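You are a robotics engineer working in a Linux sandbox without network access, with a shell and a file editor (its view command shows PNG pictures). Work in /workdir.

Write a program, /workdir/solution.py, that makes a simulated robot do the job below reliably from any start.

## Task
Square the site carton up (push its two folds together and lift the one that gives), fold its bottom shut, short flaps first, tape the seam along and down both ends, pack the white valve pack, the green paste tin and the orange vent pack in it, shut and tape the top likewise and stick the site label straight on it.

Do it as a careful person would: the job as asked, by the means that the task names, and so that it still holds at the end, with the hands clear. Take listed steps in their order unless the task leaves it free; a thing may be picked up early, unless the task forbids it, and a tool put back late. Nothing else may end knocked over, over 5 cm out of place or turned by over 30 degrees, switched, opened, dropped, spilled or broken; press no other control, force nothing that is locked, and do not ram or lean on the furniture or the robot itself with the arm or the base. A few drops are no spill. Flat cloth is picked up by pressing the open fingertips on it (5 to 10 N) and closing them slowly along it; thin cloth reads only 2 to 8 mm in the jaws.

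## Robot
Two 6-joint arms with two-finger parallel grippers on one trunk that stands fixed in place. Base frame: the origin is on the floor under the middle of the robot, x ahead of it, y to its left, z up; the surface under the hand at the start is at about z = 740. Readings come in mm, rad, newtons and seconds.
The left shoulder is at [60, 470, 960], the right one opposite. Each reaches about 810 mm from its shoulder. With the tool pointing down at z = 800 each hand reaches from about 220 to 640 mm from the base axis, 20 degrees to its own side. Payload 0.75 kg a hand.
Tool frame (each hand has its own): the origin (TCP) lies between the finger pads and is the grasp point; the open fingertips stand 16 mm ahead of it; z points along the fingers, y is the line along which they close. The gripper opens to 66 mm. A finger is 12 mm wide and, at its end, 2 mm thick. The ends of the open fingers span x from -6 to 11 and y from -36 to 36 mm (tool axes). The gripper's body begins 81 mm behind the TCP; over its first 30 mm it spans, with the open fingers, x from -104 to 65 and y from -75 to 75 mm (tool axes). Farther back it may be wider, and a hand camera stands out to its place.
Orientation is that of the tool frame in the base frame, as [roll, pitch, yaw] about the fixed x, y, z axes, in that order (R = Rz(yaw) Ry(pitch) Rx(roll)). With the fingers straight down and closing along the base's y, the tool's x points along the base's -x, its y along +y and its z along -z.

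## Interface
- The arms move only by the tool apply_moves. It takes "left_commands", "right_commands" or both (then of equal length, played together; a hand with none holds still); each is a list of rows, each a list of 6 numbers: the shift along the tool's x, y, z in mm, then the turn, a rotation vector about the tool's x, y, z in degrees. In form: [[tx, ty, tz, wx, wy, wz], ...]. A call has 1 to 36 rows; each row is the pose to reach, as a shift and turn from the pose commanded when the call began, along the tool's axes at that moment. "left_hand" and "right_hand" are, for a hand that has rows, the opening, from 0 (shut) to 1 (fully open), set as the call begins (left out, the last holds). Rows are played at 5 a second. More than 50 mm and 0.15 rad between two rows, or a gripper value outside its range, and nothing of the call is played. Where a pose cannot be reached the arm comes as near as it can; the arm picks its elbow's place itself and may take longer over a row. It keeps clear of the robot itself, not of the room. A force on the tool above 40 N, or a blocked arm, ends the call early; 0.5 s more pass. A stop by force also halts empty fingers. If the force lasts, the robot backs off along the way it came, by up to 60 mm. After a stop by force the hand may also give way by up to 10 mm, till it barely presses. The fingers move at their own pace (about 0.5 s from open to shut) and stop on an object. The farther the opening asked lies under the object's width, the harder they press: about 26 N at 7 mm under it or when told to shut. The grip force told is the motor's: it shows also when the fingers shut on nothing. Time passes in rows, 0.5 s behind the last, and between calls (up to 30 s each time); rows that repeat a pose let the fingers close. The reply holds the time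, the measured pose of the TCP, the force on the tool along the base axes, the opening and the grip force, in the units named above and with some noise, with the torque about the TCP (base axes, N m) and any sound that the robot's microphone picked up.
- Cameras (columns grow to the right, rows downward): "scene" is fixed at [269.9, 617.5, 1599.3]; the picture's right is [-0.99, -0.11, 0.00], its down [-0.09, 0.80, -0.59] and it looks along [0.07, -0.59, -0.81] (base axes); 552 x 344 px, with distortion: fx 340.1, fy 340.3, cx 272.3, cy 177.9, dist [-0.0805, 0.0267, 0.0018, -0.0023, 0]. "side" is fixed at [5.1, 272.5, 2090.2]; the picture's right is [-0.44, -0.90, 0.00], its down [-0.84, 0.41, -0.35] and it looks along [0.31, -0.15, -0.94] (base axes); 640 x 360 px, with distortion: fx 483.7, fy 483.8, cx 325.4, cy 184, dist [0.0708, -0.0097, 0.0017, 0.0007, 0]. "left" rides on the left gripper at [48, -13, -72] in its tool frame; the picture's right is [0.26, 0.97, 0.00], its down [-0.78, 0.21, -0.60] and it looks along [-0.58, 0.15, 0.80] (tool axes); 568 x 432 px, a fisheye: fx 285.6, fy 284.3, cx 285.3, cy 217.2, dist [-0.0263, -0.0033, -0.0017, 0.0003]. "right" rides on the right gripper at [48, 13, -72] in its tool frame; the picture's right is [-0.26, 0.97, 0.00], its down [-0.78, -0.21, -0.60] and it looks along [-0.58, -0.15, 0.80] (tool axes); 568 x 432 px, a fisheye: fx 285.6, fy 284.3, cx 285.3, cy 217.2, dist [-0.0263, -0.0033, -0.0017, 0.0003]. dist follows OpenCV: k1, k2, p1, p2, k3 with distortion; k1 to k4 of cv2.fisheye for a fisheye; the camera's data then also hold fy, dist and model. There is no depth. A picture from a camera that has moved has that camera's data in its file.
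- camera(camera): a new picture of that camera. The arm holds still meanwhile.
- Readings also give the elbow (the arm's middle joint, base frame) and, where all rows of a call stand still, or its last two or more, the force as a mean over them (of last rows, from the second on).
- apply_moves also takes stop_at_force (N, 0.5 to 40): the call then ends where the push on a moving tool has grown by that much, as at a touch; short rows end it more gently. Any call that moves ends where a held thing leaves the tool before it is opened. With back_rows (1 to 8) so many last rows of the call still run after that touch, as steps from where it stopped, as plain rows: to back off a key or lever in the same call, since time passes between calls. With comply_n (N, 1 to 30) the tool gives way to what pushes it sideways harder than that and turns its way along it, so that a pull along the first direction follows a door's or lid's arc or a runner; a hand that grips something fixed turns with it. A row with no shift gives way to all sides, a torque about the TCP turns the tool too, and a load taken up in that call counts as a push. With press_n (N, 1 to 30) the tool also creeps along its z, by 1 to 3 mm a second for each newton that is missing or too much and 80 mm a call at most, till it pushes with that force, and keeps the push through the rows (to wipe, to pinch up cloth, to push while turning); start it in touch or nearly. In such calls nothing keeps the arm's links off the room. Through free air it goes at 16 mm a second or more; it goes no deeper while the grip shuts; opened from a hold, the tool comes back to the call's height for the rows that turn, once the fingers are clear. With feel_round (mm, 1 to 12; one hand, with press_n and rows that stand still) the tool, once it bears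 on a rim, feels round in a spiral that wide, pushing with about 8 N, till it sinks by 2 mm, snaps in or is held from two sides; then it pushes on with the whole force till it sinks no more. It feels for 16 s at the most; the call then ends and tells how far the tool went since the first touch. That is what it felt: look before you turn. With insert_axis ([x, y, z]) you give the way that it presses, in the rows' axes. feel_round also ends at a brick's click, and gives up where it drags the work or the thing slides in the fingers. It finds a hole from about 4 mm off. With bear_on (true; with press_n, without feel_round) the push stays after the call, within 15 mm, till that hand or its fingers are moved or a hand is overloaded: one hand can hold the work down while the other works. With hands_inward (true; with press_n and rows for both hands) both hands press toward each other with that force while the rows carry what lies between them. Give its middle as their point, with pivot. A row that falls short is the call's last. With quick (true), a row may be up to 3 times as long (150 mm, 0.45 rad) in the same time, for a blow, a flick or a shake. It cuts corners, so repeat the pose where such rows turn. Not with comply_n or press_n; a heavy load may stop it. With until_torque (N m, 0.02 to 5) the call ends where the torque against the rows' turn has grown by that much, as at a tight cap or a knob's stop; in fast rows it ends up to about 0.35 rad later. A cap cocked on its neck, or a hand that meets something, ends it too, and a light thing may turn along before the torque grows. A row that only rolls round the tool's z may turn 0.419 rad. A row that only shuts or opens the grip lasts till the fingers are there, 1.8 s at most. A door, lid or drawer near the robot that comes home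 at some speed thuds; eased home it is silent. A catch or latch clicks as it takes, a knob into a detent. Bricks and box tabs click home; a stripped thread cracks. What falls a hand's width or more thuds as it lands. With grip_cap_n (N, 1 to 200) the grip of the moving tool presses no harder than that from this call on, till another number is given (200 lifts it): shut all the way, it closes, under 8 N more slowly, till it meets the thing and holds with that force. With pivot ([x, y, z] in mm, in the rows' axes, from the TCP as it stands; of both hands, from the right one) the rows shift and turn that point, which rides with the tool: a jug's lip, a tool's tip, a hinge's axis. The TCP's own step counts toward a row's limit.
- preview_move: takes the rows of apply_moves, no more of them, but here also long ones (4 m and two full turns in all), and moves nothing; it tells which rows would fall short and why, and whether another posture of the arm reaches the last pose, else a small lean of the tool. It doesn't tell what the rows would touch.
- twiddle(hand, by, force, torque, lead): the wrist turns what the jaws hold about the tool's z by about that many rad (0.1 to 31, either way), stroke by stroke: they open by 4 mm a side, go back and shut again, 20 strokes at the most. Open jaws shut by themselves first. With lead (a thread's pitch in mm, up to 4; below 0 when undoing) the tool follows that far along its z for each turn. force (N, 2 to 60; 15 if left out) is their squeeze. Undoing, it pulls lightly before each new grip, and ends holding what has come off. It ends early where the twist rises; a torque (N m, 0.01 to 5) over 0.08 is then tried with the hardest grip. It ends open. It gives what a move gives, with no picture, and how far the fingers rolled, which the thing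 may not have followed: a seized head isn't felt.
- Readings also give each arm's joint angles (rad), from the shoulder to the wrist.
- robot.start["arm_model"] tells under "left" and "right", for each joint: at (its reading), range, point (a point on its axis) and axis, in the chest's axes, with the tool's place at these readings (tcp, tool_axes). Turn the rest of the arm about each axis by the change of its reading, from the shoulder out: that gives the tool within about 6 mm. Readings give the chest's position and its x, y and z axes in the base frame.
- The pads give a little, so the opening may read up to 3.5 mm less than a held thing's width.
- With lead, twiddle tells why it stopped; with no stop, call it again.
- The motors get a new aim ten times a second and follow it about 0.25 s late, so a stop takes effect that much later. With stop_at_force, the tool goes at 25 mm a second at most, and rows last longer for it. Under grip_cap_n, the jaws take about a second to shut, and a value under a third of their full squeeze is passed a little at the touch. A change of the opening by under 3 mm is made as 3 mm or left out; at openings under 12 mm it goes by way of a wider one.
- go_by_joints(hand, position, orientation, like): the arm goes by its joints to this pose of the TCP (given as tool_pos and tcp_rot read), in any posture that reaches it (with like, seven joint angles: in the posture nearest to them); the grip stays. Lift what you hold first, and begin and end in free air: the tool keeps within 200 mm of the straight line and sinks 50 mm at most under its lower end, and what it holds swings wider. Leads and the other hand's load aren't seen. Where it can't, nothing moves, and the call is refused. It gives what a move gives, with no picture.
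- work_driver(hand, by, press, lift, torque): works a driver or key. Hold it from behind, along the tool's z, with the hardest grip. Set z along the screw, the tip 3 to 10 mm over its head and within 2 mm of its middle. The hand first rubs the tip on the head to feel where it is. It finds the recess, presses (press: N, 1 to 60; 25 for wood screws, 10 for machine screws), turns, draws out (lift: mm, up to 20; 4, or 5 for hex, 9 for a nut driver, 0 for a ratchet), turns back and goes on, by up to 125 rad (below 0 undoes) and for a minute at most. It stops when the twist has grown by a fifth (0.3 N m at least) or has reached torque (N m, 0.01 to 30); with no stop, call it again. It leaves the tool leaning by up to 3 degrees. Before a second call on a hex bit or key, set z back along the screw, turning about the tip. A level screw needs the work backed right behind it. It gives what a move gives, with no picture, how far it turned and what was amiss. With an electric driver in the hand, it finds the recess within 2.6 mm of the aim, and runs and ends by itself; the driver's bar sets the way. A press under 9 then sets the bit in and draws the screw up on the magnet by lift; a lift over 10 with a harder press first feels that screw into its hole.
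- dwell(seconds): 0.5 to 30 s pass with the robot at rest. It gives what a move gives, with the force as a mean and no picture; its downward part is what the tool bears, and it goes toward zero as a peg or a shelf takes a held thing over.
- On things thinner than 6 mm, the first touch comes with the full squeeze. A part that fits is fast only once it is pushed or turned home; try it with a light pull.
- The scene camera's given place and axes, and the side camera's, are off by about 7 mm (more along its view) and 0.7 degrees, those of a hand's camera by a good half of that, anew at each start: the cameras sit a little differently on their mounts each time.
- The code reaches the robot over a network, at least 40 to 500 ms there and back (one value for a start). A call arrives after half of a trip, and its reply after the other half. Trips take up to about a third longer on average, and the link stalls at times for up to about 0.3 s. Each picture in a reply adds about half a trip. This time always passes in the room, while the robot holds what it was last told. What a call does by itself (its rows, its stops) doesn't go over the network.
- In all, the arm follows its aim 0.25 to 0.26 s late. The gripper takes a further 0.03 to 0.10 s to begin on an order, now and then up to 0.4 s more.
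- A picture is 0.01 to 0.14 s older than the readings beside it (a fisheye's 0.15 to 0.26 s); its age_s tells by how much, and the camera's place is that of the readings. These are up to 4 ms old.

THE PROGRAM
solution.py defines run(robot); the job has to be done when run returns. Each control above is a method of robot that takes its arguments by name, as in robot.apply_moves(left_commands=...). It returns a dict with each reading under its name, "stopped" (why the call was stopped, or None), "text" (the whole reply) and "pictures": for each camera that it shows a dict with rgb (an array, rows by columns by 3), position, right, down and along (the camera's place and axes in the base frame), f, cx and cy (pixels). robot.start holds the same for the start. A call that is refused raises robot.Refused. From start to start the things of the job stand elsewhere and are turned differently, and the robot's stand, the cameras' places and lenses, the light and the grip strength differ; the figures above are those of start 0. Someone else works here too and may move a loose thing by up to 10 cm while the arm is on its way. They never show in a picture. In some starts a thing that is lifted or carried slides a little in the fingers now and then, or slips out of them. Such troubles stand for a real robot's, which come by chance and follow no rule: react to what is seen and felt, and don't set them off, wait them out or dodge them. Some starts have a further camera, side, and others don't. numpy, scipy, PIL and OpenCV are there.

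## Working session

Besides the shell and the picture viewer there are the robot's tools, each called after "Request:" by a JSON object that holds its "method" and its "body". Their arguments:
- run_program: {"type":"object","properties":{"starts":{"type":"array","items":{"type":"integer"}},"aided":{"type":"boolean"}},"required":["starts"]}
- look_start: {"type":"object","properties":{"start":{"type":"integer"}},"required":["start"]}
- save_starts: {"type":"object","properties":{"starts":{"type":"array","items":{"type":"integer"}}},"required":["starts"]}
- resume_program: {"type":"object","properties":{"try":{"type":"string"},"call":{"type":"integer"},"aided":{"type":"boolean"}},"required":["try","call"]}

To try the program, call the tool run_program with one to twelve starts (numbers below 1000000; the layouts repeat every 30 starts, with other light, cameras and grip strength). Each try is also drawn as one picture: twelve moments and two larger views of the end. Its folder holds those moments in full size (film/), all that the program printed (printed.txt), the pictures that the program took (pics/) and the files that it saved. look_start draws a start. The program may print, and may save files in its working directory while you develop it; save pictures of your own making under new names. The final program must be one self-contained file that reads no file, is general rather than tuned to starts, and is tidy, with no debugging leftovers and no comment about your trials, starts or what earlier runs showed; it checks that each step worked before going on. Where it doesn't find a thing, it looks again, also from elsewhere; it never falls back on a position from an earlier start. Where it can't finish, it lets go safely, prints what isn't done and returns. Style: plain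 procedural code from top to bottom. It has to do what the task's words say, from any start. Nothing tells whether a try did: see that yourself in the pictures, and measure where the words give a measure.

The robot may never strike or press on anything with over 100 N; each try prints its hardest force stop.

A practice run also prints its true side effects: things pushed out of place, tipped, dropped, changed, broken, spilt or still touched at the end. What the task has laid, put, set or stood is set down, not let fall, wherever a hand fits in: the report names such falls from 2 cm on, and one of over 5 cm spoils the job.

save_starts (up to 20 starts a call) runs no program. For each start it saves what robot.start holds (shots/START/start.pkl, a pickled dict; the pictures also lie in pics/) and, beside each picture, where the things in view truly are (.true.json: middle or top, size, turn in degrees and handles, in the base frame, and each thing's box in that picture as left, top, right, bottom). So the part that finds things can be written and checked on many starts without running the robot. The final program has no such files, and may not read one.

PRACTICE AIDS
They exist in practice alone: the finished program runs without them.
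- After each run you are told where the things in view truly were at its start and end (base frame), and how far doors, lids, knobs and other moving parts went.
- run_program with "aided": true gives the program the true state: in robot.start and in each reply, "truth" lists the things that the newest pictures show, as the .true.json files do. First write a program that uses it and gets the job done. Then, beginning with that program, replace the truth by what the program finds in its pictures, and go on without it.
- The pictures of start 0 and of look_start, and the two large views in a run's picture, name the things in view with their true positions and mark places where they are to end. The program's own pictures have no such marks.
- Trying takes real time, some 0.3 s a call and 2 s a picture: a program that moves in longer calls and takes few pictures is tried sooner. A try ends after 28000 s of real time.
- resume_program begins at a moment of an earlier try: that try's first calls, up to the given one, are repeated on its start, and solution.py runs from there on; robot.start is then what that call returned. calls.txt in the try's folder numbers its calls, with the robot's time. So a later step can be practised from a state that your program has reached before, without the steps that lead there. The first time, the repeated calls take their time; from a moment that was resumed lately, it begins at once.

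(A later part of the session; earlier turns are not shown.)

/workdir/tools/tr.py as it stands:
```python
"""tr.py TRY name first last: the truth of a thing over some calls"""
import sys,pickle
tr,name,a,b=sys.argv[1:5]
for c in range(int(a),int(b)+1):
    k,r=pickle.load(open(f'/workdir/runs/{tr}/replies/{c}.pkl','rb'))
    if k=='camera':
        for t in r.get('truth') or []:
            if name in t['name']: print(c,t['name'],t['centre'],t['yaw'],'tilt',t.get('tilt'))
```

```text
truly, at the start (base frame, mm): white valve pack middle [357.0, 89.0, 759.0], turned 55.0 degrees; site carton inside top [484.0, -220.0, 818.0], turned -101.0 degrees; green paste tin middle [457.0, 204.0, 758.0], turned -17.0 degrees; orange vent pack middle [562.0, 146.0, 756.0], turned -82.0 degrees; site label middle [580.0, 0.0, 815.0], turned -90.0 degrees; site carton back wall middle [500.0, -376.0, 751.0], turned to 178.0 degrees (shut 90.0, open 0.0); site carton back bottom flap middle [412.0, -359.0, 751.0], turned to 0.0 degrees (shut 90.0, open 0.0); site carton right wall middle [493.0, -410.0, 744.0], turned to 2.0 degrees (shut 90.0, open 0.0); site carton right bottom flap middle [410.0, -394.0, 744.0], turned to -0.0 degrees (shut 90.0, open 0.0); site carton front bottom flap middle [441.0, -212.0, 742.0], turned to 0.0 degrees (shut 90.0, open 0.0); site carton back top flap middle [587.0, -393.0, 751.0], turned to 0.0 degrees (shut 90.0, open 0.0); site carton left wall middle [535.0, -194.0, 748.0], turned to 2.0 degrees (shut 90.0, open 0.0); site carton left bottom flap middle [452.0, -178.0, 748.0], turned to 0.0 degrees (shut 90.0, open 0.0); site carton right top flap middle [576.0, -426.0, 744.0], turned to -0.0 degrees (shut 90.0, open 0.0); site carton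 front top flap middle [615.0, -246.0, 742.0], turned to 0.0 degrees (shut 90.0, open 0.0); site carton left top flap middle [618.0, -210.0, 748.0], turned to 0.0 degrees (shut 90.0, open 0.0)
truly, at the end (base frame, mm): site carton middle [486.0, -114.0, 792.0], turned -36.0 degrees; white valve pack middle [396.0, -129.0, 766.0], turned 55.0 degrees; site carton inside top [440.0, -176.0, 748.0], turned -36.0 degrees; green paste tin middle [515.0, -188.0, 765.0], turned -20.0 degrees; orange vent pack middle [454.0, -156.0, 759.0], turned -126.0 degrees; site label middle [458.0, -149.0, 845.0], turned -124.0 degrees; blue tape gun middle [468.0, -632.0, 769.0], turned 9.0 degrees; site carton back top flap middle [417.0, -207.0, 843.0], turned to 90.1 degrees (shut 90.0, open 0.0); site carton back wall middle [394.0, -238.0, 792.0], turned to 89.7 degrees (shut 90.0, open 0.0); site carton right top flap middle [500.0, -219.0, 839.0], turned to 89.9 degrees (shut 90.0, open 0.0)
truly, parts that move: site carton back wall turns from 90 (shut) to 0 (open) degrees: 178 at the start, 46.1 to 178 on the way, 89.7 at the end; site carton back bottom flap turns from 90 (shut) to 0 (open) degrees: 0 at the start, -0.5 to 90.3 on the way, 90 at the end; site carton right wall turns from 90 (shut) to 0 (open) degrees: 2 at the start, 2 to 133.9 on the way, 90.3 at the end; site carton right bottom flap turns from 90 (shut) to 0 (open) degrees: -0 at the start, -0 to 135.7 on the way, 89.7 at the end; site carton front bottom flap turns from 90 (shut) to 0 (open) degrees: 0 at the start, -4.5 to 90.3 on the way, 90 at the end; site carton back top flap turns from 90 (shut) to 0 (open) degrees: 0 at the start, -1.7 to 90.3 on the way, 90.1 at the end; site carton left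 wall turns from 90 (shut) to 0 (open) degrees: 2 at the start, 2 to 133.9 on the way, 90.3 at the end; site carton left bottom flap turns from 90 (shut) to 0 (open) degrees: 0 at the start, -0.8 to 131.3 on the way, 89.7 at the end
Tape: 227 mm along the seam, and down the ends 50 mm and 50 mm
Tape: 227 mm along the seam, and down the ends 50 mm and 50 mm
Label: 1.6 degrees askew
The carton is packed, taped and labelled.

start 97: the program ran to its end; ended at 1732 s after 839 calls; force stops 0; side effects: none; picture: runs/097_start97/film.png
truly, at the start (base frame, mm): site carton middle [436.0, -107.0, 742.0], turned -86.0 degrees; white valve pack middle [322.0, 173.0, 759.0], turned 131.0 degrees; site carton inside top [391.0, -109.0, 818.0], turned -86.0 degrees; green paste tin middle [375.0, 342.0, 758.0], turned 79.0 degrees; orange vent pack middle [456.0, 257.0, 756.0], turned -59.0 degrees; site label middle [560.0, 132.0, 815.0], turned -72.0 degrees; site carton left bottom flap middle [349.0, -77.0, 748.0], turned to 0.0 degrees (shut 90.0, open 0.0); site carton front bottom flap middle [347.0, -112.0, 742.0], turned to 0.0 degrees (shut 90.0, open 0.0); site carton left wall middle [434.0, -72.0, 748.0], turned to 2.0 degrees (shut 90.0, open 0.0); site carton back bottom flap middle [357.0, -262.0, 751.0], turned to 0.0 degrees (shut 90.0, open 0.0); site carton left top flap middle [518.0, -66.0, 748.0], turned to 0.0 degrees (shut 90.0, open 0.0); site carton front top flap middle [524.0, -101.0, 742.0], turned to 0.0 degrees (shut 90.0, open 0.0); label feeder middle [585.0, 140.0, 777.0], turned -72.0 degrees; site carton back wall middle [445.0, -256.0, 751.0], turned to 178.0 degrees (shut 90.0, open 0.0); site carton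 back top flap middle [534.0, -251.0, 751.0], turned to 0.0 degrees (shut 90.0, open 0.0)
truly, at the end (base frame, mm): site carton middle [463.0, -97.0, 792.0], turned -42.0 degrees; white valve pack middle [374.0, -101.0, 766.0], turned -131.0 degrees; site carton inside top [411.0, -153.0, 748.0], turned -42.0 degrees; green paste tin middle [479.0, -174.0, 765.0], turned 48.0 degrees; orange vent pack middle [429.0, -135.0, 759.0], turned -132.0 degrees; site label middle [432.0, -128.0, 845.0], turned -132.0 degrees; blue tape gun middle [455.0, -465.0, 769.0], turned 22.0 degrees; site carton right top flap middle [465.0, -202.0, 839.0], turned to 90.0 degrees (shut 90.0, open 0.0); site carton back top flap middle [383.0, -181.0, 843.0], turned to 90.1 degrees (shut 90.0, open 0.0); site carton back wall middle [358.0, -209.0, 792.0], turned to 89.3 degrees (shut 90.0, open 0.0)
truly, parts that move: site carton left bottom flap turns from 90 (shut) to 0 (open) degrees: 0 at the start, 0 to 138.8 on the way, 89.7 at the end; site carton front bottom flap turns from 90 (shut) to 0 (open) degrees: 0 at the start, -5.6 to 90.3 on the way, 90 at the end; site carton left wall turns from 90 (shut) to 0 (open) degrees: 2 at the start, 2 to 135 on the way, 90.7 at the end; site carton back bottom flap turns from 90 (shut) to 0 (open) degrees: 0 at the start, 0 to 90.3 on the way, 90 at the end; site carton left top flap turns from 90 (shut) to 0 (open) degrees: 0 at the start, 0 to 125.5 on the way, 90 at the end; site carton front top flap turns from 90 (shut) to 0 (open) degrees: 0 at the start, -0.5 to 90.3 on the way, 90.3 at the end; site carton back wall turns from 90 (shut) to 0 (open) degrees: 178 at the start, 45 to 178 on the way, 89.3 at the end; site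 carton back top flap turns from 90 (shut) to 0 (open) degrees: 0 at the start, -1.1 to 90.3 on the way, 90.1 at the end
Tape: 227 mm along the seam, and down the ends 50 mm and 50 mm
Tape: 227 mm along the seam, and down the ends 50 mm and 50 mm
Label: 0.9 degrees askew
The carton is packed, taped and labelled.

start 98: the program ran to its end; ended at 2023 s after 876 calls; force stops 0; side effects: none; picture: runs/097_start98/film.png
truly, at the start (base frame, mm): site carton middle [537.0, -157.0, 742.0], turned -95.0 degrees; white valve pack middle [437.0, 188.0, 759.0], turned 77.0 degrees; site carton inside top [492.0, -153.0, 818.0], turned -95.0 degrees; green paste tin middle [501.0, 67.0, 758.0], turned -51.0 degrees; orange vent pack middle [617.0, 264.0, 756.0], turned -139.0 degrees; site label middle [630.0, 100.0, 815.0], turned -90.0 degrees; site carton left bottom flap middle [455.0, -115.0, 748.0], turned to 0.0 degrees (shut 90.0, open 0.0); site carton front bottom flap middle [448.0, -150.0, 742.0], turned to 0.0 degrees (shut 90.0, open 0.0); site carton left wall middle [540.0, -122.0, 748.0], turned to 2.0 degrees (shut 90.0, open 0.0); site carton back bottom flap middle [436.0, -299.0, 751.0], turned to 0.0 degrees (shut 90.0, open 0.0); site carton back wall middle [525.0, -307.0, 751.0], turned to 178.0 degrees (shut 90.0, open 0.0); label feeder middle [656.0, 100.0, 777.0], turned -90.0 degrees; site carton left top flap middle [624.0, -129.0, 748.0], turned to 0.0 degrees (shut 90.0, open 0.0); site carton front top flap middle [625.0, -164.0, 742.0], turned to 0.0 degrees (shut 90.0, open 0.0)
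truly, at the end (base frame, mm): site carton middle [513.0, -89.0, 792.0], turned -34.0 degrees; white valve pack middle [426.0, -104.0, 766.0], turned -121.0 degrees; site carton inside top [470.0, -152.0, 748.0], turned -34.0 degrees; green paste tin middle [545.0, -162.0, 765.0], turned -92.0 degrees; orange vent pack middle [485.0, -130.0, 759.0], turned -123.0 degrees; site label middle [489.0, -124.0, 845.0], turned -123.0 degrees; blue tape gun middle [519.0, -531.0, 769.0], turned 9.0 degrees; site carton back top flap middle [449.0, -184.0, 843.0], turned to 90.1 degrees (shut 90.0, open 0.0); site carton back wall middle [427.0, -216.0, 792.0], turned to 90.3 degrees (shut 90.0, open 0.0)
truly, parts that move: site carton left bottom flap turns from 90 (shut) to 0 (open) degrees: 0 at the start, 0 to 129.9 on the way, 89.7 at the end; site carton front bottom flap turns from 90 (shut) to 0 (open) degrees: 0 at the start, -7.1 to 90.3 on the way, 90 at the end; site carton left wall turns from 90 (shut) to 0 (open) degrees: 2 at the start, 2 to 135 on the way, 89.7 at the end; site carton back bottom flap turns from 90 (shut) to 0 (open) degrees: 0 at the start, -1.7 to 90.3 on the way, 90 at the end; site carton back wall turns from 90 (shut) to 0 (open) degrees: 178 at the start, 45 to 178 on the way, 90.3 at the end; site carton left top flap turns from 90 (shut) to 0 (open) degrees: 0 at the start, 0 to 127 on the way, 90 at the end; site carton front top flap turns from 90 (shut) to 0 (open) degrees: 0 at the start, -0.4 to 90.3 on the way, 90.3 at the end; site carton right bottom flap turns from 90 (shut) to 0 (open) degrees: -0 at the start, -0 to 131.6 on the way, 89.7 at the end
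Tape: 227 mm along the seam, and down the ends 50 mm and 50 mm
Mishap: the paste tin was not caught squarely
Tape: 227 mm along the seam, and down the ends 50 mm and 50 mm
Label: 1.0 degrees askew
The carton is packed, taped and labelled.

start 99: the program ran to its end; ended at 2066 s after 958 calls; force stops 0; side effects: none; picture: runs/097_start99/film.png
truly, at the start (base frame, mm): white valve pack middle [384.0, 36.0, 759.0], turned -36.0 degrees; site carton inside top [461.0, -220.0, 818.0], turned -74.0 degrees; green paste tin middle [350.0, 196.0, 758.0], turned 153.0 degrees; orange vent pack middle [520.0, 145.0, 756.0], turned -163.0 degrees; site label middle [580.0, 0.0, 815.0], turned -90.0 degrees; site carton left bottom flap middle [413.0, -198.0, 748.0], turned to 0.0 degrees (shut 90.0, open 0.0); site carton front bottom flap middle [419.0, -233.0, 742.0], turned to 0.0 degrees (shut 90.0, open 0.0); label feeder middle [606.0, 0.0, 777.0], turned -90.0 degrees; site carton left wall middle [494.0, -174.0, 748.0], turned to 2.0 degrees (shut 90.0, open 0.0); site carton back bottom flap middle [461.0, -377.0, 751.0], turned to 0.0 degrees (shut 90.0, open 0.0); site carton back wall middle [547.0, -351.0, 751.0], turned to 178.0 degrees (shut 90.0, open 0.0); site carton left top flap middle [576.0, -150.0, 748.0], turned to 0.0 degrees (shut 90.0, open 0.0); site carton front top flap middle [589.0, -182.0, 742.0], turned to 0.0 degrees (shut 90.0, open 0.0); site carton right wall middle [557.0, -385.0, 744.0], turned to 2.0 degrees (shut 90.0, open 0.0); site carton back top flap middle [632.0, -326.0, 751.0], turned to 0.0 degrees (shut 90.0, open 0.0)
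truly, at the end (base frame, mm): site carton middle [484.0, -107.0, 792.0], turned -36.0 degrees; white valve pack middle [392.0, -123.0, 766.0], turned -123.0 degrees; green paste tin middle [508.0, -184.0, 765.0], turned 147.0 degrees; orange vent pack middle [452.0, -149.0, 759.0], turned -125.0 degrees; site label middle [456.0, -140.0, 845.0], turned -125.0 degrees; blue tape gun middle [498.0, -560.0, 769.0], turned 17.0 degrees; site carton back top flap middle [415.0, -200.0, 843.0], turned to 90.2 degrees (shut 90.0, open 0.0); site carton back wall middle [393.0, -231.0, 792.0], turned to 89.4 degrees (shut 90.0, open 0.0); site carton right top flap middle [498.0, -212.0, 839.0], turned to 90.0 degrees (shut 90.0, open 0.0)
truly, parts that move: site carton left bottom flap turns from 90 (shut) to 0 (open) degrees: 0 at the start, 0 to 136.7 on the way, 89.7 at the end; site carton front bottom flap turns from 90 (shut) to 0 (open) degrees: 0 at the start, -5 to 90.3 on the way, 90 at the end; site carton left wall turns from 90 (shut) to 0 (open) degrees: 2 at the start, 2 to 135 on the way, 90.6 at the end; site carton back bottom flap turns from 90 (shut) to 0 (open) degrees: 0 at the start, 0 to 90.3 on the way, 90 at the end; site carton back wall turns from 90 (shut) to 0 (open) degrees: 178 at the start, 45 to 178 on the way, 89.4 at the end; site carton left top flap turns from 90 (shut) to 0 (open) degrees: 0 at the start, 0 to 127.3 on the way, 90 at the end; site carton front top flap turns from 90 (shut) to 0 (open) degrees: 0 at the start, -0.7 to 90.3 on the way, 90.3 at the end; site carton right wall turns from 90 (shut) to 0 (open) degrees: 2 at the start, 2 to 135 on the way, 90.6 at the end
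Tape: 227 mm along the seam, and down the ends 50 mm and 50 mm
Mishap: stopped in row 6 (left hand): the held thing left the tool; the commanded pose is now the measured one
Mishap: stopped in row 7 (left hand): the held thing left the tool; the commanded pose is now the measured one
Tape: 227 mm along the seam, and down the ends 50 mm and 50 mm
Label: 0.2 degrees askew
The carton is packed, taped and labelled.

start 100: the program ran to its end; ended at 2006 s after 865 calls; force stops 0; side effects: none; picture: runs/097_start100/film.png
truly, at the start (base frame, mm): site carton middle [465.0, -25.0, 742.0], turned -90.0 degrees; white valve pack middle [434.0, 189.0, 759.0], turned 125.0 degrees; site carton inside top [420.0, -25.0, 818.0], turned -90.0 degrees; green paste tin middle [552.0, 355.0, 758.0], turned 177.0 degrees; orange vent pack middle [342.0, 299.0, 756.0], turned 30.0 degrees; site label middle [580.0, 200.0, 815.0], turned -90.0 degrees; site carton front bottom flap middle [376.0, -25.0, 742.0], turned to 0.0 degrees (shut 90.0, open 0.0); site carton left bottom flap middle [380.0, 10.0, 748.0], turned to 0.0 degrees (shut 90.0, open 0.0); site carton back bottom flap middle [376.0, -175.0, 751.0], turned to 0.0 degrees (shut 90.0, open 0.0); site carton left wall middle [465.0, 10.0, 748.0], turned to 2.0 degrees (shut 90.0, open 0.0); site carton right bottom flap middle [380.0, -210.0, 744.0], turned to -0.0 degrees (shut 90.0, open 0.0); site carton back wall middle [465.0, -175.0, 751.0], turned to 178.0 degrees (shut 90.0, open 0.0); site carton right wall middle [465.0, -210.0, 744.0], turned to 2.0 degrees (shut 90.0, open 0.0); site carton left top flap middle [550.0, 10.0, 748.0], turned to 0.0 degrees (shut 90.0,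 open 0.0); site carton front top flap middle [554.0, -25.0, 742.0], turned to 0.0 degrees (shut 90.0, open 0.0); site carton back top flap middle [554.0, -175.0, 751.0], turned to 0.0 degrees (shut 90.0, open 0.0)
truly, at the end (base frame, mm): site carton middle [475.0, -97.0, 792.0], turned -42.0 degrees; white valve pack middle [383.0, -102.0, 766.0], turned 48.0 degrees; site carton inside top [423.0, -154.0, 748.0], turned -42.0 degrees; green paste tin middle [494.0, -176.0, 765.0], turned 167.0 degrees; orange vent pack middle [439.0, -135.0, 759.0], turned 48.0 degrees; site label middle [441.0, -128.0, 845.0], turned -132.0 degrees; blue tape gun middle [470.0, -431.0, 769.0], turned 9.0 degrees; site carton back top flap middle [397.0, -183.0, 843.0], turned to 90.2 degrees (shut 90.0, open 0.0); site carton right top flap middle [477.0, -204.0, 839.0], turned to 90.0 degrees (shut 90.0, open 0.0); site carton back wall middle [371.0, -211.0, 792.0], turned to 90.0 degrees (shut 90.0, open 0.0)
truly, parts that move: site carton front bottom flap turns from 90 (shut) to 0 (open) degrees: 0 at the start, -6.7 to 90.3 on the way, 90 at the end; site carton left bottom flap turns from 90 (shut) to 0 (open) degrees: 0 at the start, 0 to 131 on the way, 89.7 at the end; site carton back bottom flap turns from 90 (shut) to 0 (open) degrees: 0 at the start, 0 to 90.3 on the way, 90 at the end; site carton left wall turns from 90 (shut) to 0 (open) degrees: 2 at the start, 2 to 133.3 on the way, 90 at the end; site carton right bottom flap turns from 90 (shut) to 0 (open) degrees: -0 at the start, -0 to 132 on the way, 89.7 at the end; site carton back wall turns from 90 (shut) to 0 (open) degrees: 178 at the start, 46.7 to 178 on the way, 90 at the end; site carton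 right wall turns from 90 (shut) to 0 (open) degrees: 2 at the start, 2 to 133.3 on the way, 90 at the end; site carton left top flap turns from 90 (shut) to 0 (open) degrees: 0 at the start, 0 to 125.1 on the way, 90 at the end
Tape: 227 mm along the seam, and down the ends 50 mm and 50 mm
Tape: 227 mm along the seam, and down the ends 50 mm and 50 mm
Label: -0.0 degrees askew
The carton is packed, taped and labelled.

start 101: the program ran to its end; ended at 1743 s after 852 calls; force stops 0; side effects: none; picture: runs/097_start101/film.png
truly, at the start (base frame, mm): site carton middle [305.0, -123.0, 742.0], turned -92.0 degrees; white valve pack middle [342.0, 182.0, 759.0], turned -178.0 degrees; site carton inside top [261.0, -121.0, 818.0], turned -92.0 degrees; green paste tin middle [393.0, 345.0, 758.0], turned -134.0 degrees; orange vent pack middle [323.0, 102.0, 756.0], turned 90.0 degrees; site label middle [495.0, 132.0, 815.0], turned -72.0 degrees; site carton left wall middle [307.0, -88.0, 748.0], turned to 2.0 degrees (shut 90.0, open 0.0); site carton left top flap middle [392.0, -91.0, 748.0], turned to 0.0 degrees (shut 90.0, open 0.0); site carton front top flap middle [394.0, -127.0, 742.0], turned to 0.0 degrees (shut 90.0, open 0.0); site carton left bottom flap middle [222.0, -85.0, 748.0], turned to 0.0 degrees (shut 90.0, open 0.0); label feeder middle [519.0, 140.0, 777.0], turned -72.0 degrees; site carton front bottom flap middle [217.0, -119.0, 742.0], turned to 0.0 degrees (shut 90.0, open 0.0); site carton back wall middle [299.0, -273.0, 751.0], turned to 178.0 degrees (shut 90.0, open 0.0); site carton back top flap middle [388.0, -276.0, 751.0], turned to 0.0 degrees (shut 90.0, open 0.0); site carton back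 bottom flap middle [210.0, -269.0, 751.0], turned to 0.0 degrees (shut 90.0, open 0.0); site carton right wall middle [298.0, -308.0, 744.0], turned to 2.0 degrees (shut 90.0, open 0.0)
truly, at the end (base frame, mm): site carton middle [462.0, -94.0, 792.0], turned -42.0 degrees; white valve pack middle [373.0, -98.0, 766.0], turned -131.0 degrees; site carton inside top [411.0, -151.0, 748.0], turned -42.0 degrees; green paste tin middle [480.0, -168.0, 765.0], turned -161.0 degrees; orange vent pack middle [428.0, -132.0, 759.0], turned -132.0 degrees; site label middle [430.0, -126.0, 845.0], turned -132.0 degrees; blue tape gun middle [406.0, -494.0, 769.0], turned 35.0 degrees; site carton right top flap middle [465.0, -200.0, 839.0], turned to 89.9 degrees (shut 90.0, open 0.0); site carton back top flap middle [384.0, -179.0, 843.0], turned to 90.2 degrees (shut 90.0, open 0.0); site carton back wall middle [359.0, -208.0, 792.0], turned to 89.6 degrees (shut 90.0, open 0.0)
truly, parts that move: site carton left wall turns from 90 (shut) to 0 (open) degrees: 2 at the start, 2 to 135 on the way, 90.4 at the end; site carton left top flap turns from 90 (shut) to 0 (open) degrees: 0 at the start, -0.1 to 125.8 on the way, 89.9 at the end; site carton front top flap turns from 90 (shut) to 0 (open) degrees: 0 at the start, -0.1 to 90.3 on the way, 90.3 at the end; site carton left bottom flap turns from 90 (shut) to 0 (open) degrees: 0 at the start, 0 to 137.8 on the way, 89.7 at the end; site carton front bottom flap turns from 90 (shut) to 0 (open) degrees: 0 at the start, -3.9 to 90.3 on the way, 90 at the end; site carton back wall turns from 90 (shut) to 0 (open) degrees: 178 at the start, 45 to 178 on the way, 89.6 at the end; site carton back top flap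 turns from 90 (shut) to 0 (open) degrees: 0 at the start, -2 to 90.3 on the way, 90.2 at the end; site carton back bottom flap turns from 90 (shut) to 0 (open) degrees: 0 at the start, -0.7 to 90.3 on the way, 90 at the end
Tape: 227 mm along the seam, and down the ends 50 mm and 50 mm
Tape: 227 mm along the seam, and down the ends 50 mm and 50 mm
Label: 0.0 degrees askew
The carton is packed, taped and labelled.
```

```bash
cd /workdir; head -5 runs/097_start91/calls.txt; cat tools/fake.py; grep -n "def stowing" -B12 -A22 src/f_poses.py
```

```text
1 3.4 s apply_moves
2 8.2 s apply_moves
3 9.3 s dwell
4 9.3 s camera
5 13.8 s apply_moves
import sys; sys.path.insert(0,'/workdir')
import dev; from dev import *
class Fake:
    class Refused(Exception): pass
    def __init__(s,tr,n,hook=None): s.tr=tr; s.n=n; s.hook=hook; s.truth={}
    def __getattr__(s,k):
        def g(**kw):
            s.n+=1; kind,r=pickle.load(open(f'/workdir/runs/{s.tr}/replies/{s.n}.pkl','rb'))
            if kind=='camera' and 'scene' in r['pictures']: return g(**kw)
            assert kind==k,(s.n,kind,k)
            for t in r.get('truth') or []: s.truth[t['name']]=dict(t,call=s.n)
            if s.hook: s.hook(k,kw,r)
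            return r
        return g
106-    rotation = turn(roll * X) @ axes([sind(lean), 0, -cosd(lean)], x=-X)
107-    return spun(heading * Z) @ tip_at([lean / 4 + slide, 0, size_of(name)[2] - depth], rotation)
108-
109-
110-def packing_grip(name, heading=0):
111-    return good_grip(name, heading, 27, {"valve pack": 17, "paste tin": -3, "vent pack": 3}[name], 0, 13)
112-
113-
114-def headings(name):
115-    return range(0, 360, 15) if is_round(name) else (0, 180)
116-
117-
118:def stowing(K, name, middle=0.0):
119-    """The packing hand's ways into the carton and out again: it enters in the middle and leans toward an end."""
120-    end, grip = {"valve pack": -1, "paste tin": 1, "vent pack": 0}[name], packing_grip(name)
121-
122-    def hand(x, y, rise, tilt):
123-        foot = [x + (99 + size_of(name)[2] / 2) * sind(tilt), y - grip[0, 3],
124-                8 - HEIGHT / 2 + rise + size_of(name)[1] / 2 * abs(sind(tilt))]
125-        return K @ pose(foot, turn(-tilt * Y) @ turn(90 * Z)) @ grip
126-
127-    inward = [hand(middle, 18, 185, 0), hand(middle, 20, 110, 0), hand(middle, 30, 48, 0),
128-              hand(25 * end, 31, 26, 19 * end), hand(25 * end, 31, 3, 19 * end)]
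129-    return inward, [hand(25 * end, 31, 35, 19 * end), hand(middle, 30, 60, 0), hand(middle, 30, 185, 0)]
130-
131-
132-def laying(K, x, height, skew):
133-    """The left hand with the label's near end at x over the carton's top."""
134-    return K @ pose([x + 42, 32, HEIGHT / 2 + height]) @ label_grip(skew)
```

View /workdir/runs/097_start91/film.png

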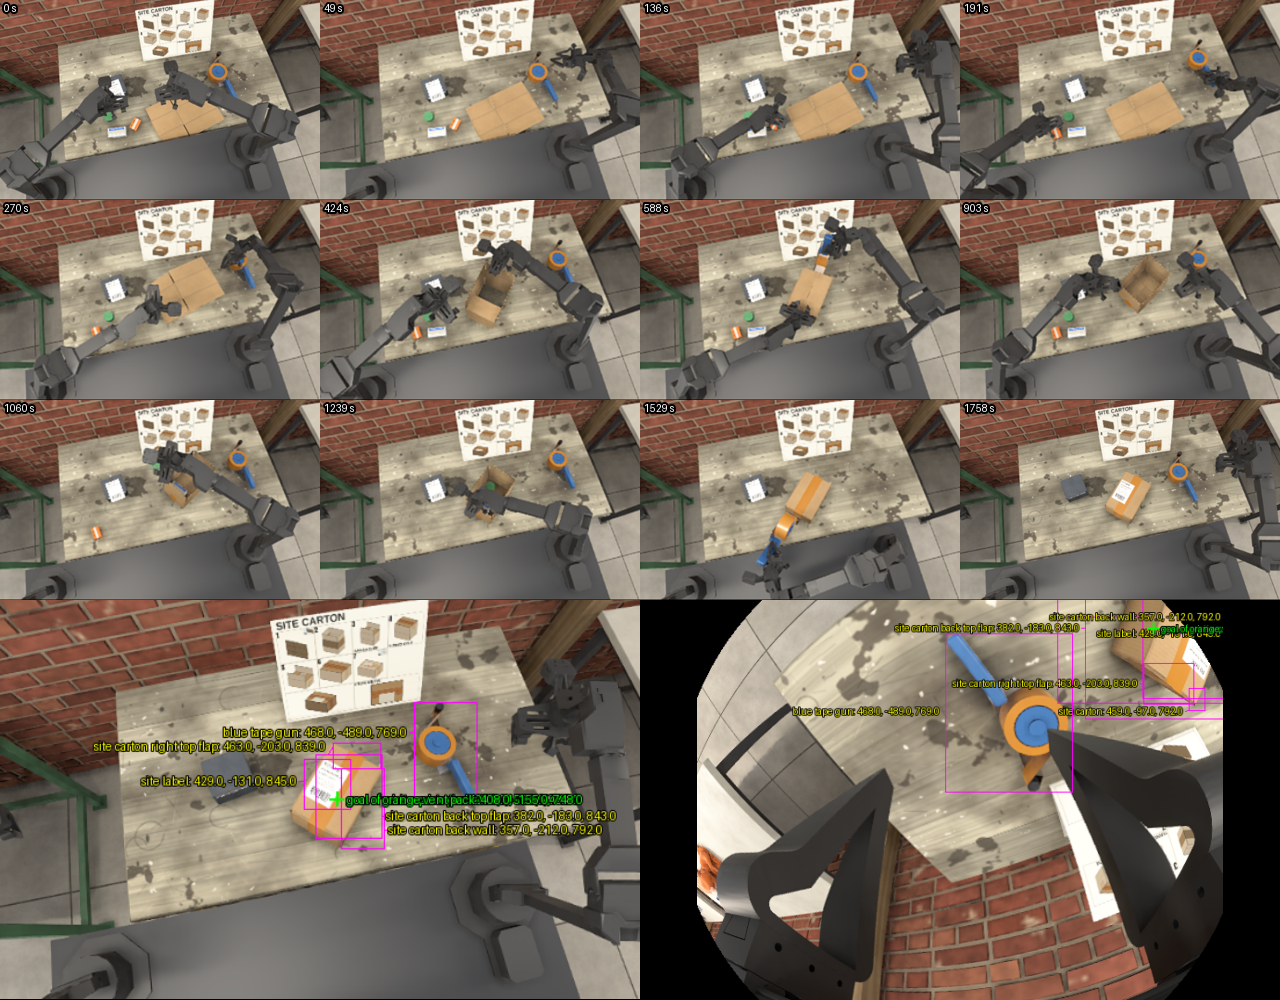

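```bash
cd /workdir && python3 tools/tr.py 096_start77 valve 510 570; python3 tools/tr.py 096_start77 "bottom flap" 524 524;  python3 tools/tr.py 096_start77 "inside" 500 545; grep -n '"valve pack"' src/e_things.py; sed -n 526,540p runs/096_start77/trace.txt | cut -c1-120; python3 - <<'EOF'
import pickle,cv2,numpy as np
k,r=pickle.load(open('/workdir/runs/096_start77/replies/524.pkl','rb'))
im=r['pictures']['scene']['rgb']; print(im.shape,[t['name'] for t in r['truth']])
cv2.imwrite('/workdir/view/a.png',cv2.resize(np.array(im)[:,:,::-1],None,fx=2,fy=2,interpolation=cv2.INTER_CUBIC))
EOF
for s in 62 63 65 66 67 68 72 75 76 77 79 82; do grep -h "pack:4[1-6]" runs/096_start$s/trace.txt | grep -v "R1 " | head -3 | cut -c1-70 | tr '\n' '|'; echo; done
```

```text
511 white valve pack [336.0, 118.0, 759.0] 89.0 tilt 0
514 white valve pack [336.0, 118.0, 759.0] 89.0 tilt 0
524 white valve pack [478.0, -224.0, 796.0] 22.0 tilt 55
539 white valve pack [332.0, 122.0, 759.0] 88.0 tilt 0
542 white valve pack [332.0, 122.0, 759.0] 88.0 tilt 0
555 white valve pack [332.0, 122.0, 759.0] 88.0 tilt 0
559 white valve pack [332.0, 122.0, 759.0] 88.0 tilt 0
562 white valve pack [332.0, 122.0, 759.0] 88.0 tilt 0
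566 white valve pack [332.0, 122.0, 759.0] 88.0 tilt 0
569 white valve pack [332.0, 122.0, 759.0] 88.0 tilt 0
12:    "valve pack": [((95, 48, 38), "pale", (0, 0, 19), 4)],
21:    "valve pack": [[((95, 38, 48), "pale", (0, 0, 24), 4)]],
25:GOODS = ("valve pack", "paste tin", "vent pack")
526 apply_ let_go:54  L3 [ 354.  524. 1100.] F[ 2.  1. -4.] w64.4 
527 apply_ withdraw:185  R15 [ 475. -216.  982.] F[ 1.  1. -7.] w49.0 
528 apply_ travel:169  R8 [ 496.  -80. 1009.] F[-10.  -7.  -4.] w47.6 
529 apply_ travel:169  R16 [342. 139. 814.] F[ -6. -13.   3.] w47.6 
530 apply_ set_down:78  R6 [330. 138. 779.] F[1. 2. 4.] w47.6 
531 apply_ set_down:80  R5 [333. 141. 775.] F[ -8. -15.   5.] w47.6 
532 apply_ release:68  R3 [336. 139. 773.] F[2. 4. 4.] w65.5 
533 apply_ set_down:82  R7 [336. 140. 832.] F[ 8. 11. -4.] w65.5 
534 apply_ set_down:83  R1 [336. 140. 832.] F[ 3. 10. -4.] w65.5 
535 apply_ travel:169  L1 [ 355.  524. 1096.] F[ 1. -0.  2.] w64.4 
536 apply_ travel:169  R24 [ 348. -539. 1097.] F[ 7. -2.  2.] w65.5 
537 apply_ travel:169  L19 [ 393.  -74. 1026.] F[-9.  9. -2.] w64.4 
538 dwell first_sight:18  
539 camera first_sight:18 left 
540 apply_ travel:169  R7 [ 339. -358. 1062.] F[5. 2. 4.] w65.5 
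(344, 552, 3) ['site carton', 'white valve pack', 'site carton inside', 'green paste tin', 'orange vent pack', 'site label', 'site carton front top flap', 'site carton front bottom flap', 'site carton left bottom flap', 'site carton left wall', 'site carton left top flap', 'site carton back bottom flap', 'site carton back wall', 'site carton back top flap', 'site carton right bottom flap', 'site carton right wall']
464 apply_ pack:41  R14 [ 507. -250.  842.] F[0. 1. 2.] w47.5 |467 apply_ pack:43  R16 [ 482. -209.  826.] F[-6. -2.  0.] w47.5 |468 apply_ pack:46  R7 [ 483. -211.  805.] F[-3. -2.  7.] w47.5 |
482 apply_ pack:41  R14 [ 503. -259.  836.] F[1. 0. 1.] w47.6 |485 apply_ pack:43  R16 [ 471. -213.  821.] F[0. 1. 0.] w47.6 |486 apply_ pack:46  R7 [ 475. -214.  802.] F[ 1. -0.  5.] w47.6 |
447 apply_ pack:41  R14 [ 462. -215.  835.] F[ 0. -0.  2.] w47.5 |449 apply_ pack:43  R23 [ 440. -172.  814.] F[-1. -0. -1.] w47.5 |450 apply_ pack:46  R8 [ 444. -169.  799.] F[-1. -2.  6.] w47.5 |
475 apply_ pack:41  R14 [ 498. -261.  836.] F[1. 1. 1.] w47.6 |477 apply_ pack:43  R16 [ 469. -221.  819.] F[-6. -1.  1.] w47.6 |478 apply_ pack:46  R7 [ 473. -220.  800.] F[-5. -2.  6.] w47.6 |
773 apply_ pack:41  R14 [ 500. -261.  836.] F[-2. -1.  2.] w47.6 |774 apply_ pack:43  R15 [ 474. -217.  821.] F[-3. -1.  0.] w47.6 |775 apply_ pack:46  R7 [ 477. -218.  803.] F[-2. -0.  6.] w47.6 |
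479 apply_ pack:41  R14 [ 498. -252.  840.] F[1. 1. 1.] w47.6 |480 apply_ pack:43  R15 [ 470. -211.  824.] F[2. 2. 0.] w47.6 |481 apply_ pack:46  R7 [ 471. -212.  804.] F[-6. -2.  8.] w47.6 |
432 apply_ pack:41  R14 [ 505. -261.  841.] F[0. 0. 2.] w47.6 |434 apply_ pack:43  R15 [ 479. -221.  822.] F[-4. -1. -0.] w47.6 |435 apply_ pack:46  R7 [ 478. -220.  802.] F[ 2. -1.  7.] w47.6 |
478 apply_ pack:41  R14 [ 498. -265.  836.] F[-1.  0.  1.] w47.6 |480 apply_ pack:43  R16 [ 471. -218.  819.] F[-2. -0.  0.] w47.6 |481 apply_ pack:46  R7 [ 474. -219.  801.] F[-4. -1.  7.] w47.6 |
483 apply_ pack:41  R14 [ 508. -262.  841.] F[-0.  0.  1.] w47.5 |485 apply_ pack:43  R16 [ 482. -223.  822.] F[-4. -2.  1.] w47.5 |486 apply_ pack:46  R7 [ 485. -223.  804.] F[-1. -2.  6.] w47.5 |
521 apply_ pack:41  R14 [ 498. -259.  835.] F[0. 0. 1.] w47.6 |523 apply_ pack:43  R16 [ 479. -225.  825.] F[ 2. -3.  9.] w49.7 |576 apply_ pack:41  R14 [ 496. -258.  838.] F[1. 0. 2.] w47.6 |
453 apply_ pack:41  R14 [ 502. -251.  839.] F[-6. -2.  0.] w47.5 |457 apply_ pack:43  R16 [ 478. -212.  822.] F[1. 0. 1.] w47.5 |458 apply_ pack:46  R8 [ 478. -211.  800.] F[-2. -1.  9.] w47.5 |
523 apply_ pack:41  R14 [ 503. -260.  839.] F[-1. -1.  2.] w47.6 |525 apply_ pack:43  R16 [ 478. -217.  823.] F[-1. -0.  1.] w47.6 |526 apply_ pack:46  R7 [ 480. -217.  804.] F[-2. -2.  6.] w47.6 |Traceback (most recent call last):
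  File "/workdir/tools/tr.py", line 8, in <module>
    if name in t['name']: print(c,t['name'],t['centre'],t['yaw'],'tilt',t.get('tilt'))
                                                        ~^^^^^^^
KeyError: 'yaw'
Traceback (most recent call last):
  File "/workdir/tools/tr.py", line 8, in <module>
    if name in t['name']: print(c,t['name'],t['centre'],t['yaw'],'tilt',t.get('tilt'))
                                            ~^^^^^^^^^^
KeyError: 'centre'
```

View /workdir/view/a.png

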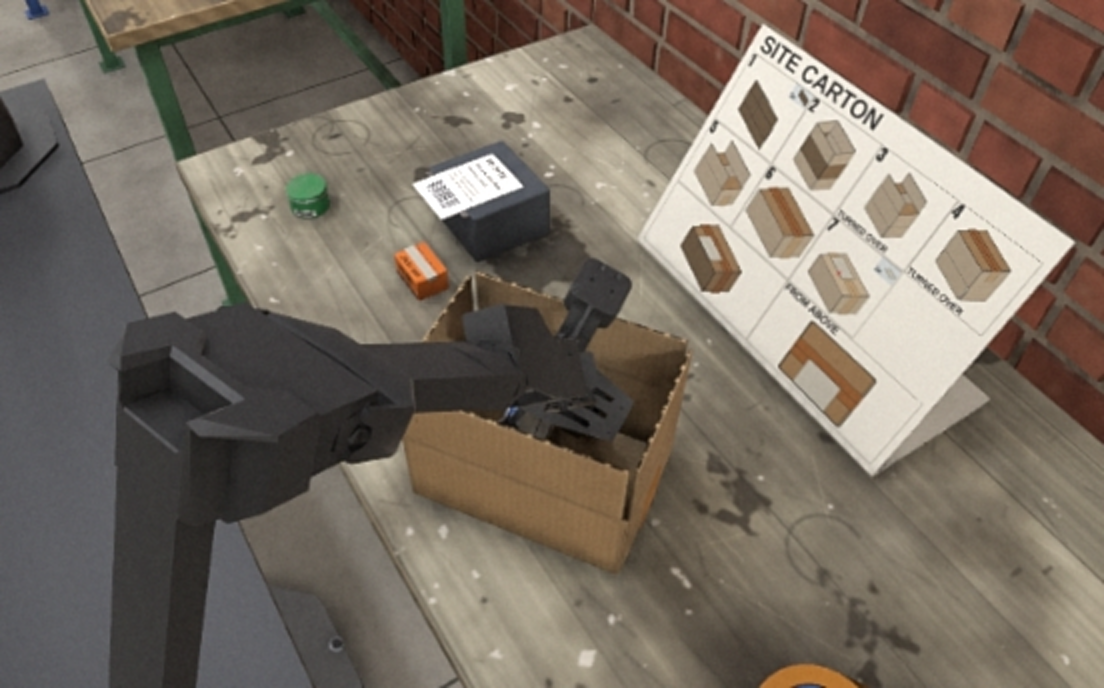

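Request:
{"method": "run_program", "body": {"starts": [102,103,104,105,106,107,108,109,110,111,112,113]}}

```text
start 102: the program ran to its end; ended at 1763 s after 888 calls; force stops 0; side effects: none; picture: runs/098_start102/film.png
truly, at the start (base frame, mm): site carton middle [474.0, -156.0, 742.0], turned -65.0 degrees; white valve pack middle [567.0, 278.0, 759.0], turned -44.0 degrees; site carton inside top [433.0, -175.0, 818.0], turned -65.0 degrees; green paste tin middle [476.0, 77.0, 758.0], turned -139.0 degrees; orange vent pack middle [399.0, 293.0, 756.0], turned -46.0 degrees; site label middle [595.0, 101.0, 815.0], turned -110.0 degrees; site carton left bottom flap middle [382.0, -160.0, 748.0], turned to 0.0 degrees (shut 90.0, open 0.0); site carton front bottom flap middle [393.0, -193.0, 742.0], turned to 0.0 degrees (shut 90.0, open 0.0); site carton left wall middle [459.0, -124.0, 748.0], turned to 2.0 degrees (shut 90.0, open 0.0); site carton back bottom flap middle [456.0, -330.0, 751.0], turned to 0.0 degrees (shut 90.0, open 0.0); site carton back wall middle [536.0, -293.0, 751.0], turned to 178.0 degrees (shut 90.0, open 0.0); site carton left top flap middle [536.0, -89.0, 748.0], turned to 0.0 degrees (shut 90.0, open 0.0); site carton front top flap middle [554.0, -119.0, 742.0], turned to 0.0 degrees (shut 90.0, open 0.0); site carton back top flap middle [617.0, -255.0, 751.0], turned to 0.0 degrees (shut 90.0, open 0.0); blue tape gun middle [529.0, -492.0, 769.0], turned 1.0 degrees; label feeder middle [619.0, 92.0, 777.0], turned -110.0 degrees
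truly, at the end (base frame, mm): site carton middle [471.0, -94.0, 792.0], turned -41.0 degrees; white valve pack middle [380.0, -99.0, 766.0], turned -128.0 degrees; site carton inside top [421.0, -152.0, 748.0], turned -41.0 degrees; green paste tin middle [493.0, -171.0, 765.0], turned -125.0 degrees; orange vent pack middle [435.0, -132.0, 759.0], turned -131.0 degrees; site label middle [442.0, -124.0, 845.0], turned -131.0 degrees; blue tape gun middle [527.0, -493.0, 769.0], turned 0.0 degrees; site carton back top flap middle [395.0, -180.0, 843.0], turned to 90.1 degrees (shut 90.0, open 0.0); site carton right top flap middle [476.0, -199.0, 839.0], turned to 90.0 degrees (shut 90.0, open 0.0); site carton back wall middle [369.0, -209.0, 792.0], turned to 89.7 degrees (shut 90.0, open 0.0)
truly, parts that move: site carton left bottom flap turns from 90 (shut) to 0 (open) degrees: 0 at the start, -1 to 137.9 on the way, 89.7 at the end; site carton front bottom flap turns from 90 (shut) to 0 (open) degrees: 0 at the start, -5.4 to 90.3 on the way, 90 at the end; site carton left wall turns from 90 (shut) to 0 (open) degrees: 2 at the start, 2 to 134.5 on the way, 90.3 at the end; site carton back bottom flap turns from 90 (shut) to 0 (open) degrees: 0 at the start, -0.2 to 90.3 on the way, 90 at the end; site carton back wall turns from 90 (shut) to 0 (open) degrees: 178 at the start, 45.5 to 178 on the way, 89.7 at the end; site carton left top flap turns from 90 (shut) to 0 (open) degrees: 0 at the start, -0.2 to 126.2 on the way, 90 at the end; site carton front top flap turns from 90 (shut) to 0 (open) degrees: 0 at the start, -0.2 to 90.3 on the way, 90.3 at the end; site carton back top flap turns from 90 (shut) to 0 (open) degrees: 0 at the start,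 -1.6 to 90.3 on the way, 90.1 at the end
Mishap: stopped in row 10 (right hand): the held thing left the tool; the commanded pose is now the measured one
Tape: 227 mm along the seam, and down the ends 50 mm and 50 mm
Tape: 227 mm along the seam, and down the ends 50 mm and 50 mm
Label: 0.2 degrees askew
Mishap: stopped in row 8 (right hand): the held thing left the tool; the commanded pose is now the measured one
The carton is packed, taped and labelled.

start 103: the program ran to its end; ended at 1737 s after 891 calls; force stops 0; side effects: none; picture: runs/098_start103/film.png
truly, at the start (base frame, mm): site carton middle [500.0, -203.0, 742.0], turned -62.0 degrees; white valve pack middle [391.0, -10.0, 759.0], turned -180.0 degrees; site carton inside top [460.0, -224.0, 818.0], turned -62.0 degrees; green paste tin middle [395.0, 219.0, 758.0], turned 18.0 degrees; orange vent pack middle [404.0, 119.0, 756.0], turned -120.0 degrees; site label middle [505.0, 40.0, 815.0], turned -104.0 degrees; site carton left bottom flap middle [408.0, -212.0, 748.0], turned to 0.0 degrees (shut 90.0, open 0.0); site carton front bottom flap middle [421.0, -244.0, 742.0], turned to 0.0 degrees (shut 90.0, open 0.0); site carton back bottom flap middle [491.0, -377.0, 751.0], turned to 0.0 degrees (shut 90.0, open 0.0); site carton left wall middle [483.0, -172.0, 748.0], turned to 2.0 degrees (shut 90.0, open 0.0); site carton back wall middle [570.0, -335.0, 751.0], turned to 178.0 degrees (shut 90.0, open 0.0); label feeder middle [530.0, 34.0, 777.0], turned -104.0 degrees; site carton left top flap middle [558.0, -132.0, 748.0], turned to 0.0 degrees (shut 90.0, open 0.0); site carton front top flap middle [578.0, -161.0, 742.0], turned to 0.0 degrees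 (shut 90.0, open 0.0); site carton back top flap middle [648.0, -294.0, 751.0], turned to 0.0 degrees (shut 90.0, open 0.0); blue tape gun middle [573.0, -595.0, 769.0], turned 33.0 degrees
truly, at the end (base frame, mm): site carton middle [474.0, -102.0, 792.0], turned -41.0 degrees; white valve pack middle [379.0, -105.0, 766.0], turned 52.0 degrees; site carton inside top [424.0, -160.0, 748.0], turned -41.0 degrees; green paste tin middle [491.0, -172.0, 765.0], turned 42.0 degrees; orange vent pack middle [437.0, -136.0, 759.0], turned -131.0 degrees; site label middle [438.0, -131.0, 845.0], turned -131.0 degrees; blue tape gun middle [573.0, -596.0, 769.0], turned 32.0 degrees; site carton back top flap middle [394.0, -185.0, 843.0], turned to 90.1 degrees (shut 90.0, open 0.0); site carton right top flap middle [478.0, -205.0, 839.0], turned to 90.0 degrees (shut 90.0, open 0.0); site carton back wall middle [369.0, -214.0, 792.0], turned to 88.1 degrees (shut 90.0, open 0.0)
truly, parts that move: site carton left bottom flap turns from 90 (shut) to 0 (open) degrees: 0 at the start, -0.5 to 137.8 on the way, 89.7 at the end; site carton front bottom flap turns from 90 (shut) to 0 (open) degrees: 0 at the start, -5 to 90.3 on the way, 90 at the end; site carton back bottom flap turns from 90 (shut) to 0 (open) degrees: 0 at the start, 0 to 90.3 on the way, 90 at the end; site carton left wall turns from 90 (shut) to 0 (open) degrees: 2 at the start, 2 to 135 on the way, 91.9 at the end; site carton back wall turns from 90 (shut) to 0 (open) degrees: 178 at the start, 45 to 178 on the way, 88.1 at the end; site carton left top flap turns from 90 (shut) to 0 (open) degrees: 0 at the start, -0.4 to 129.6 on the way, 90 at the end; site carton front top flap turns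 from 90 (shut) to 0 (open) degrees: 0 at the start, -0.2 to 90.3 on the way, 90.3 at the end; site carton back top flap turns from 90 (shut) to 0 (open) degrees: 0 at the start, -1 to 90.3 on the way, 90.1 at the end
Tape: 227 mm along the seam, and down the ends 50 mm and 50 mm
Tape: 227 mm along the seam, and down the ends 50 mm and 50 mm
Label: -0.3 degrees askew
The carton is packed, taped and labelled.

start 104: the program ran to its end; ended at 1914 s after 888 calls; force stops 0; side effects: none; picture: runs/098_start104/film.png
truly, at the start (base frame, mm): site carton middle [454.0, -65.0, 742.0], turned -72.0 degrees; white valve pack middle [351.0, 137.0, 759.0], turned -166.0 degrees; site carton inside top [412.0, -78.0, 818.0], turned -72.0 degrees; green paste tin middle [653.0, 140.0, 758.0], turned -158.0 degrees; orange vent pack middle [383.0, 225.0, 756.0], turned -168.0 degrees; site label middle [515.0, 144.0, 815.0], turned -89.0 degrees; site carton left bottom flap middle [363.0, -57.0, 748.0], turned to 0.0 degrees (shut 90.0, open 0.0); site carton front bottom flap middle [370.0, -92.0, 742.0], turned to 0.0 degrees (shut 90.0, open 0.0); site carton left wall middle [444.0, -31.0, 748.0], turned to 2.0 degrees (shut 90.0, open 0.0); site carton back bottom flap middle [416.0, -235.0, 751.0], turned to 0.0 degrees (shut 90.0, open 0.0); site carton back wall middle [500.0, -207.0, 751.0], turned to 178.0 degrees (shut 90.0, open 0.0); site carton left top flap middle [524.0, -5.0, 748.0], turned to 0.0 degrees (shut 90.0, open 0.0); label feeder middle [541.0, 144.0, 777.0], turned -89.0 degrees; site carton right bottom flap middle [430.0, -267.0, 744.0], turned to -0.0 degrees (shut 90.0, open 0.0); site carton front top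 flap middle [539.0, -38.0, 742.0], turned to 0.0 degrees (shut 90.0, open 0.0); site carton right wall middle [511.0, -241.0, 744.0], turned to 2.0 degrees (shut 90.0, open 0.0)
truly, at the end (base frame, mm): site carton middle [460.0, -99.0, 792.0], turned -42.0 degrees; white valve pack middle [367.0, -103.0, 766.0], turned -129.0 degrees; site carton inside top [408.0, -156.0, 748.0], turned -42.0 degrees; green paste tin middle [482.0, -175.0, 765.0], turned -134.0 degrees; orange vent pack middle [425.0, -135.0, 759.0], turned -132.0 degrees; site label middle [429.0, -129.0, 845.0], turned -131.0 degrees; blue tape gun middle [501.0, -497.0, 769.0], turned -16.0 degrees; site carton back top flap middle [381.0, -183.0, 843.0], turned to 90.1 degrees (shut 90.0, open 0.0); site carton right top flap middle [463.0, -204.0, 839.0], turned to 89.9 degrees (shut 90.0, open 0.0); site carton back wall middle [355.0, -211.0, 792.0], turned to 89.3 degrees (shut 90.0, open 0.0)
truly, parts that move: site carton left bottom flap turns from 90 (shut) to 0 (open) degrees: 0 at the start, 0 to 132.1 on the way, 89.7 at the end; site carton front bottom flap turns from 90 (shut) to 0 (open) degrees: 0 at the start, -5.9 to 90.3 on the way, 90 at the end; site carton left wall turns from 90 (shut) to 0 (open) degrees: 2 at the start, 2 to 135 on the way, 90.7 at the end; site carton back bottom flap turns from 90 (shut) to 0 (open) degrees: 0 at the start, -0.7 to 90.3 on the way, 90 at the end; site carton back wall turns from 90 (shut) to 0 (open) degrees: 178 at the start, 45 to 178 on the way, 89.3 at the end; site carton left top flap turns from 90 (shut) to 0 (open) degrees: 0 at the start, 0 to 126.6 on the way, 89.9 at the end; site carton right bottom flap turns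 from 90 (shut) to 0 (open) degrees: -0 at the start, -0 to 133.1 on the way, 89.7 at the end; site carton front top flap turns from 90 (shut) to 0 (open) degrees: 0 at the start, -1.8 to 90.3 on the way, 90.3 at the end
Tape: 227 mm along the seam, and down the ends 50 mm and 50 mm
Mishap: the paste tin is no longer where it was
Tape: 227 mm along the seam, and down the ends 50 mm and 50 mm
Label: 1.3 degrees askew
The carton is packed, taped and labelled.

start 105: the program ran to its end; ended at 1815 s after 930 calls; force stops 0; side effects: none; picture: runs/098_start105/film.png
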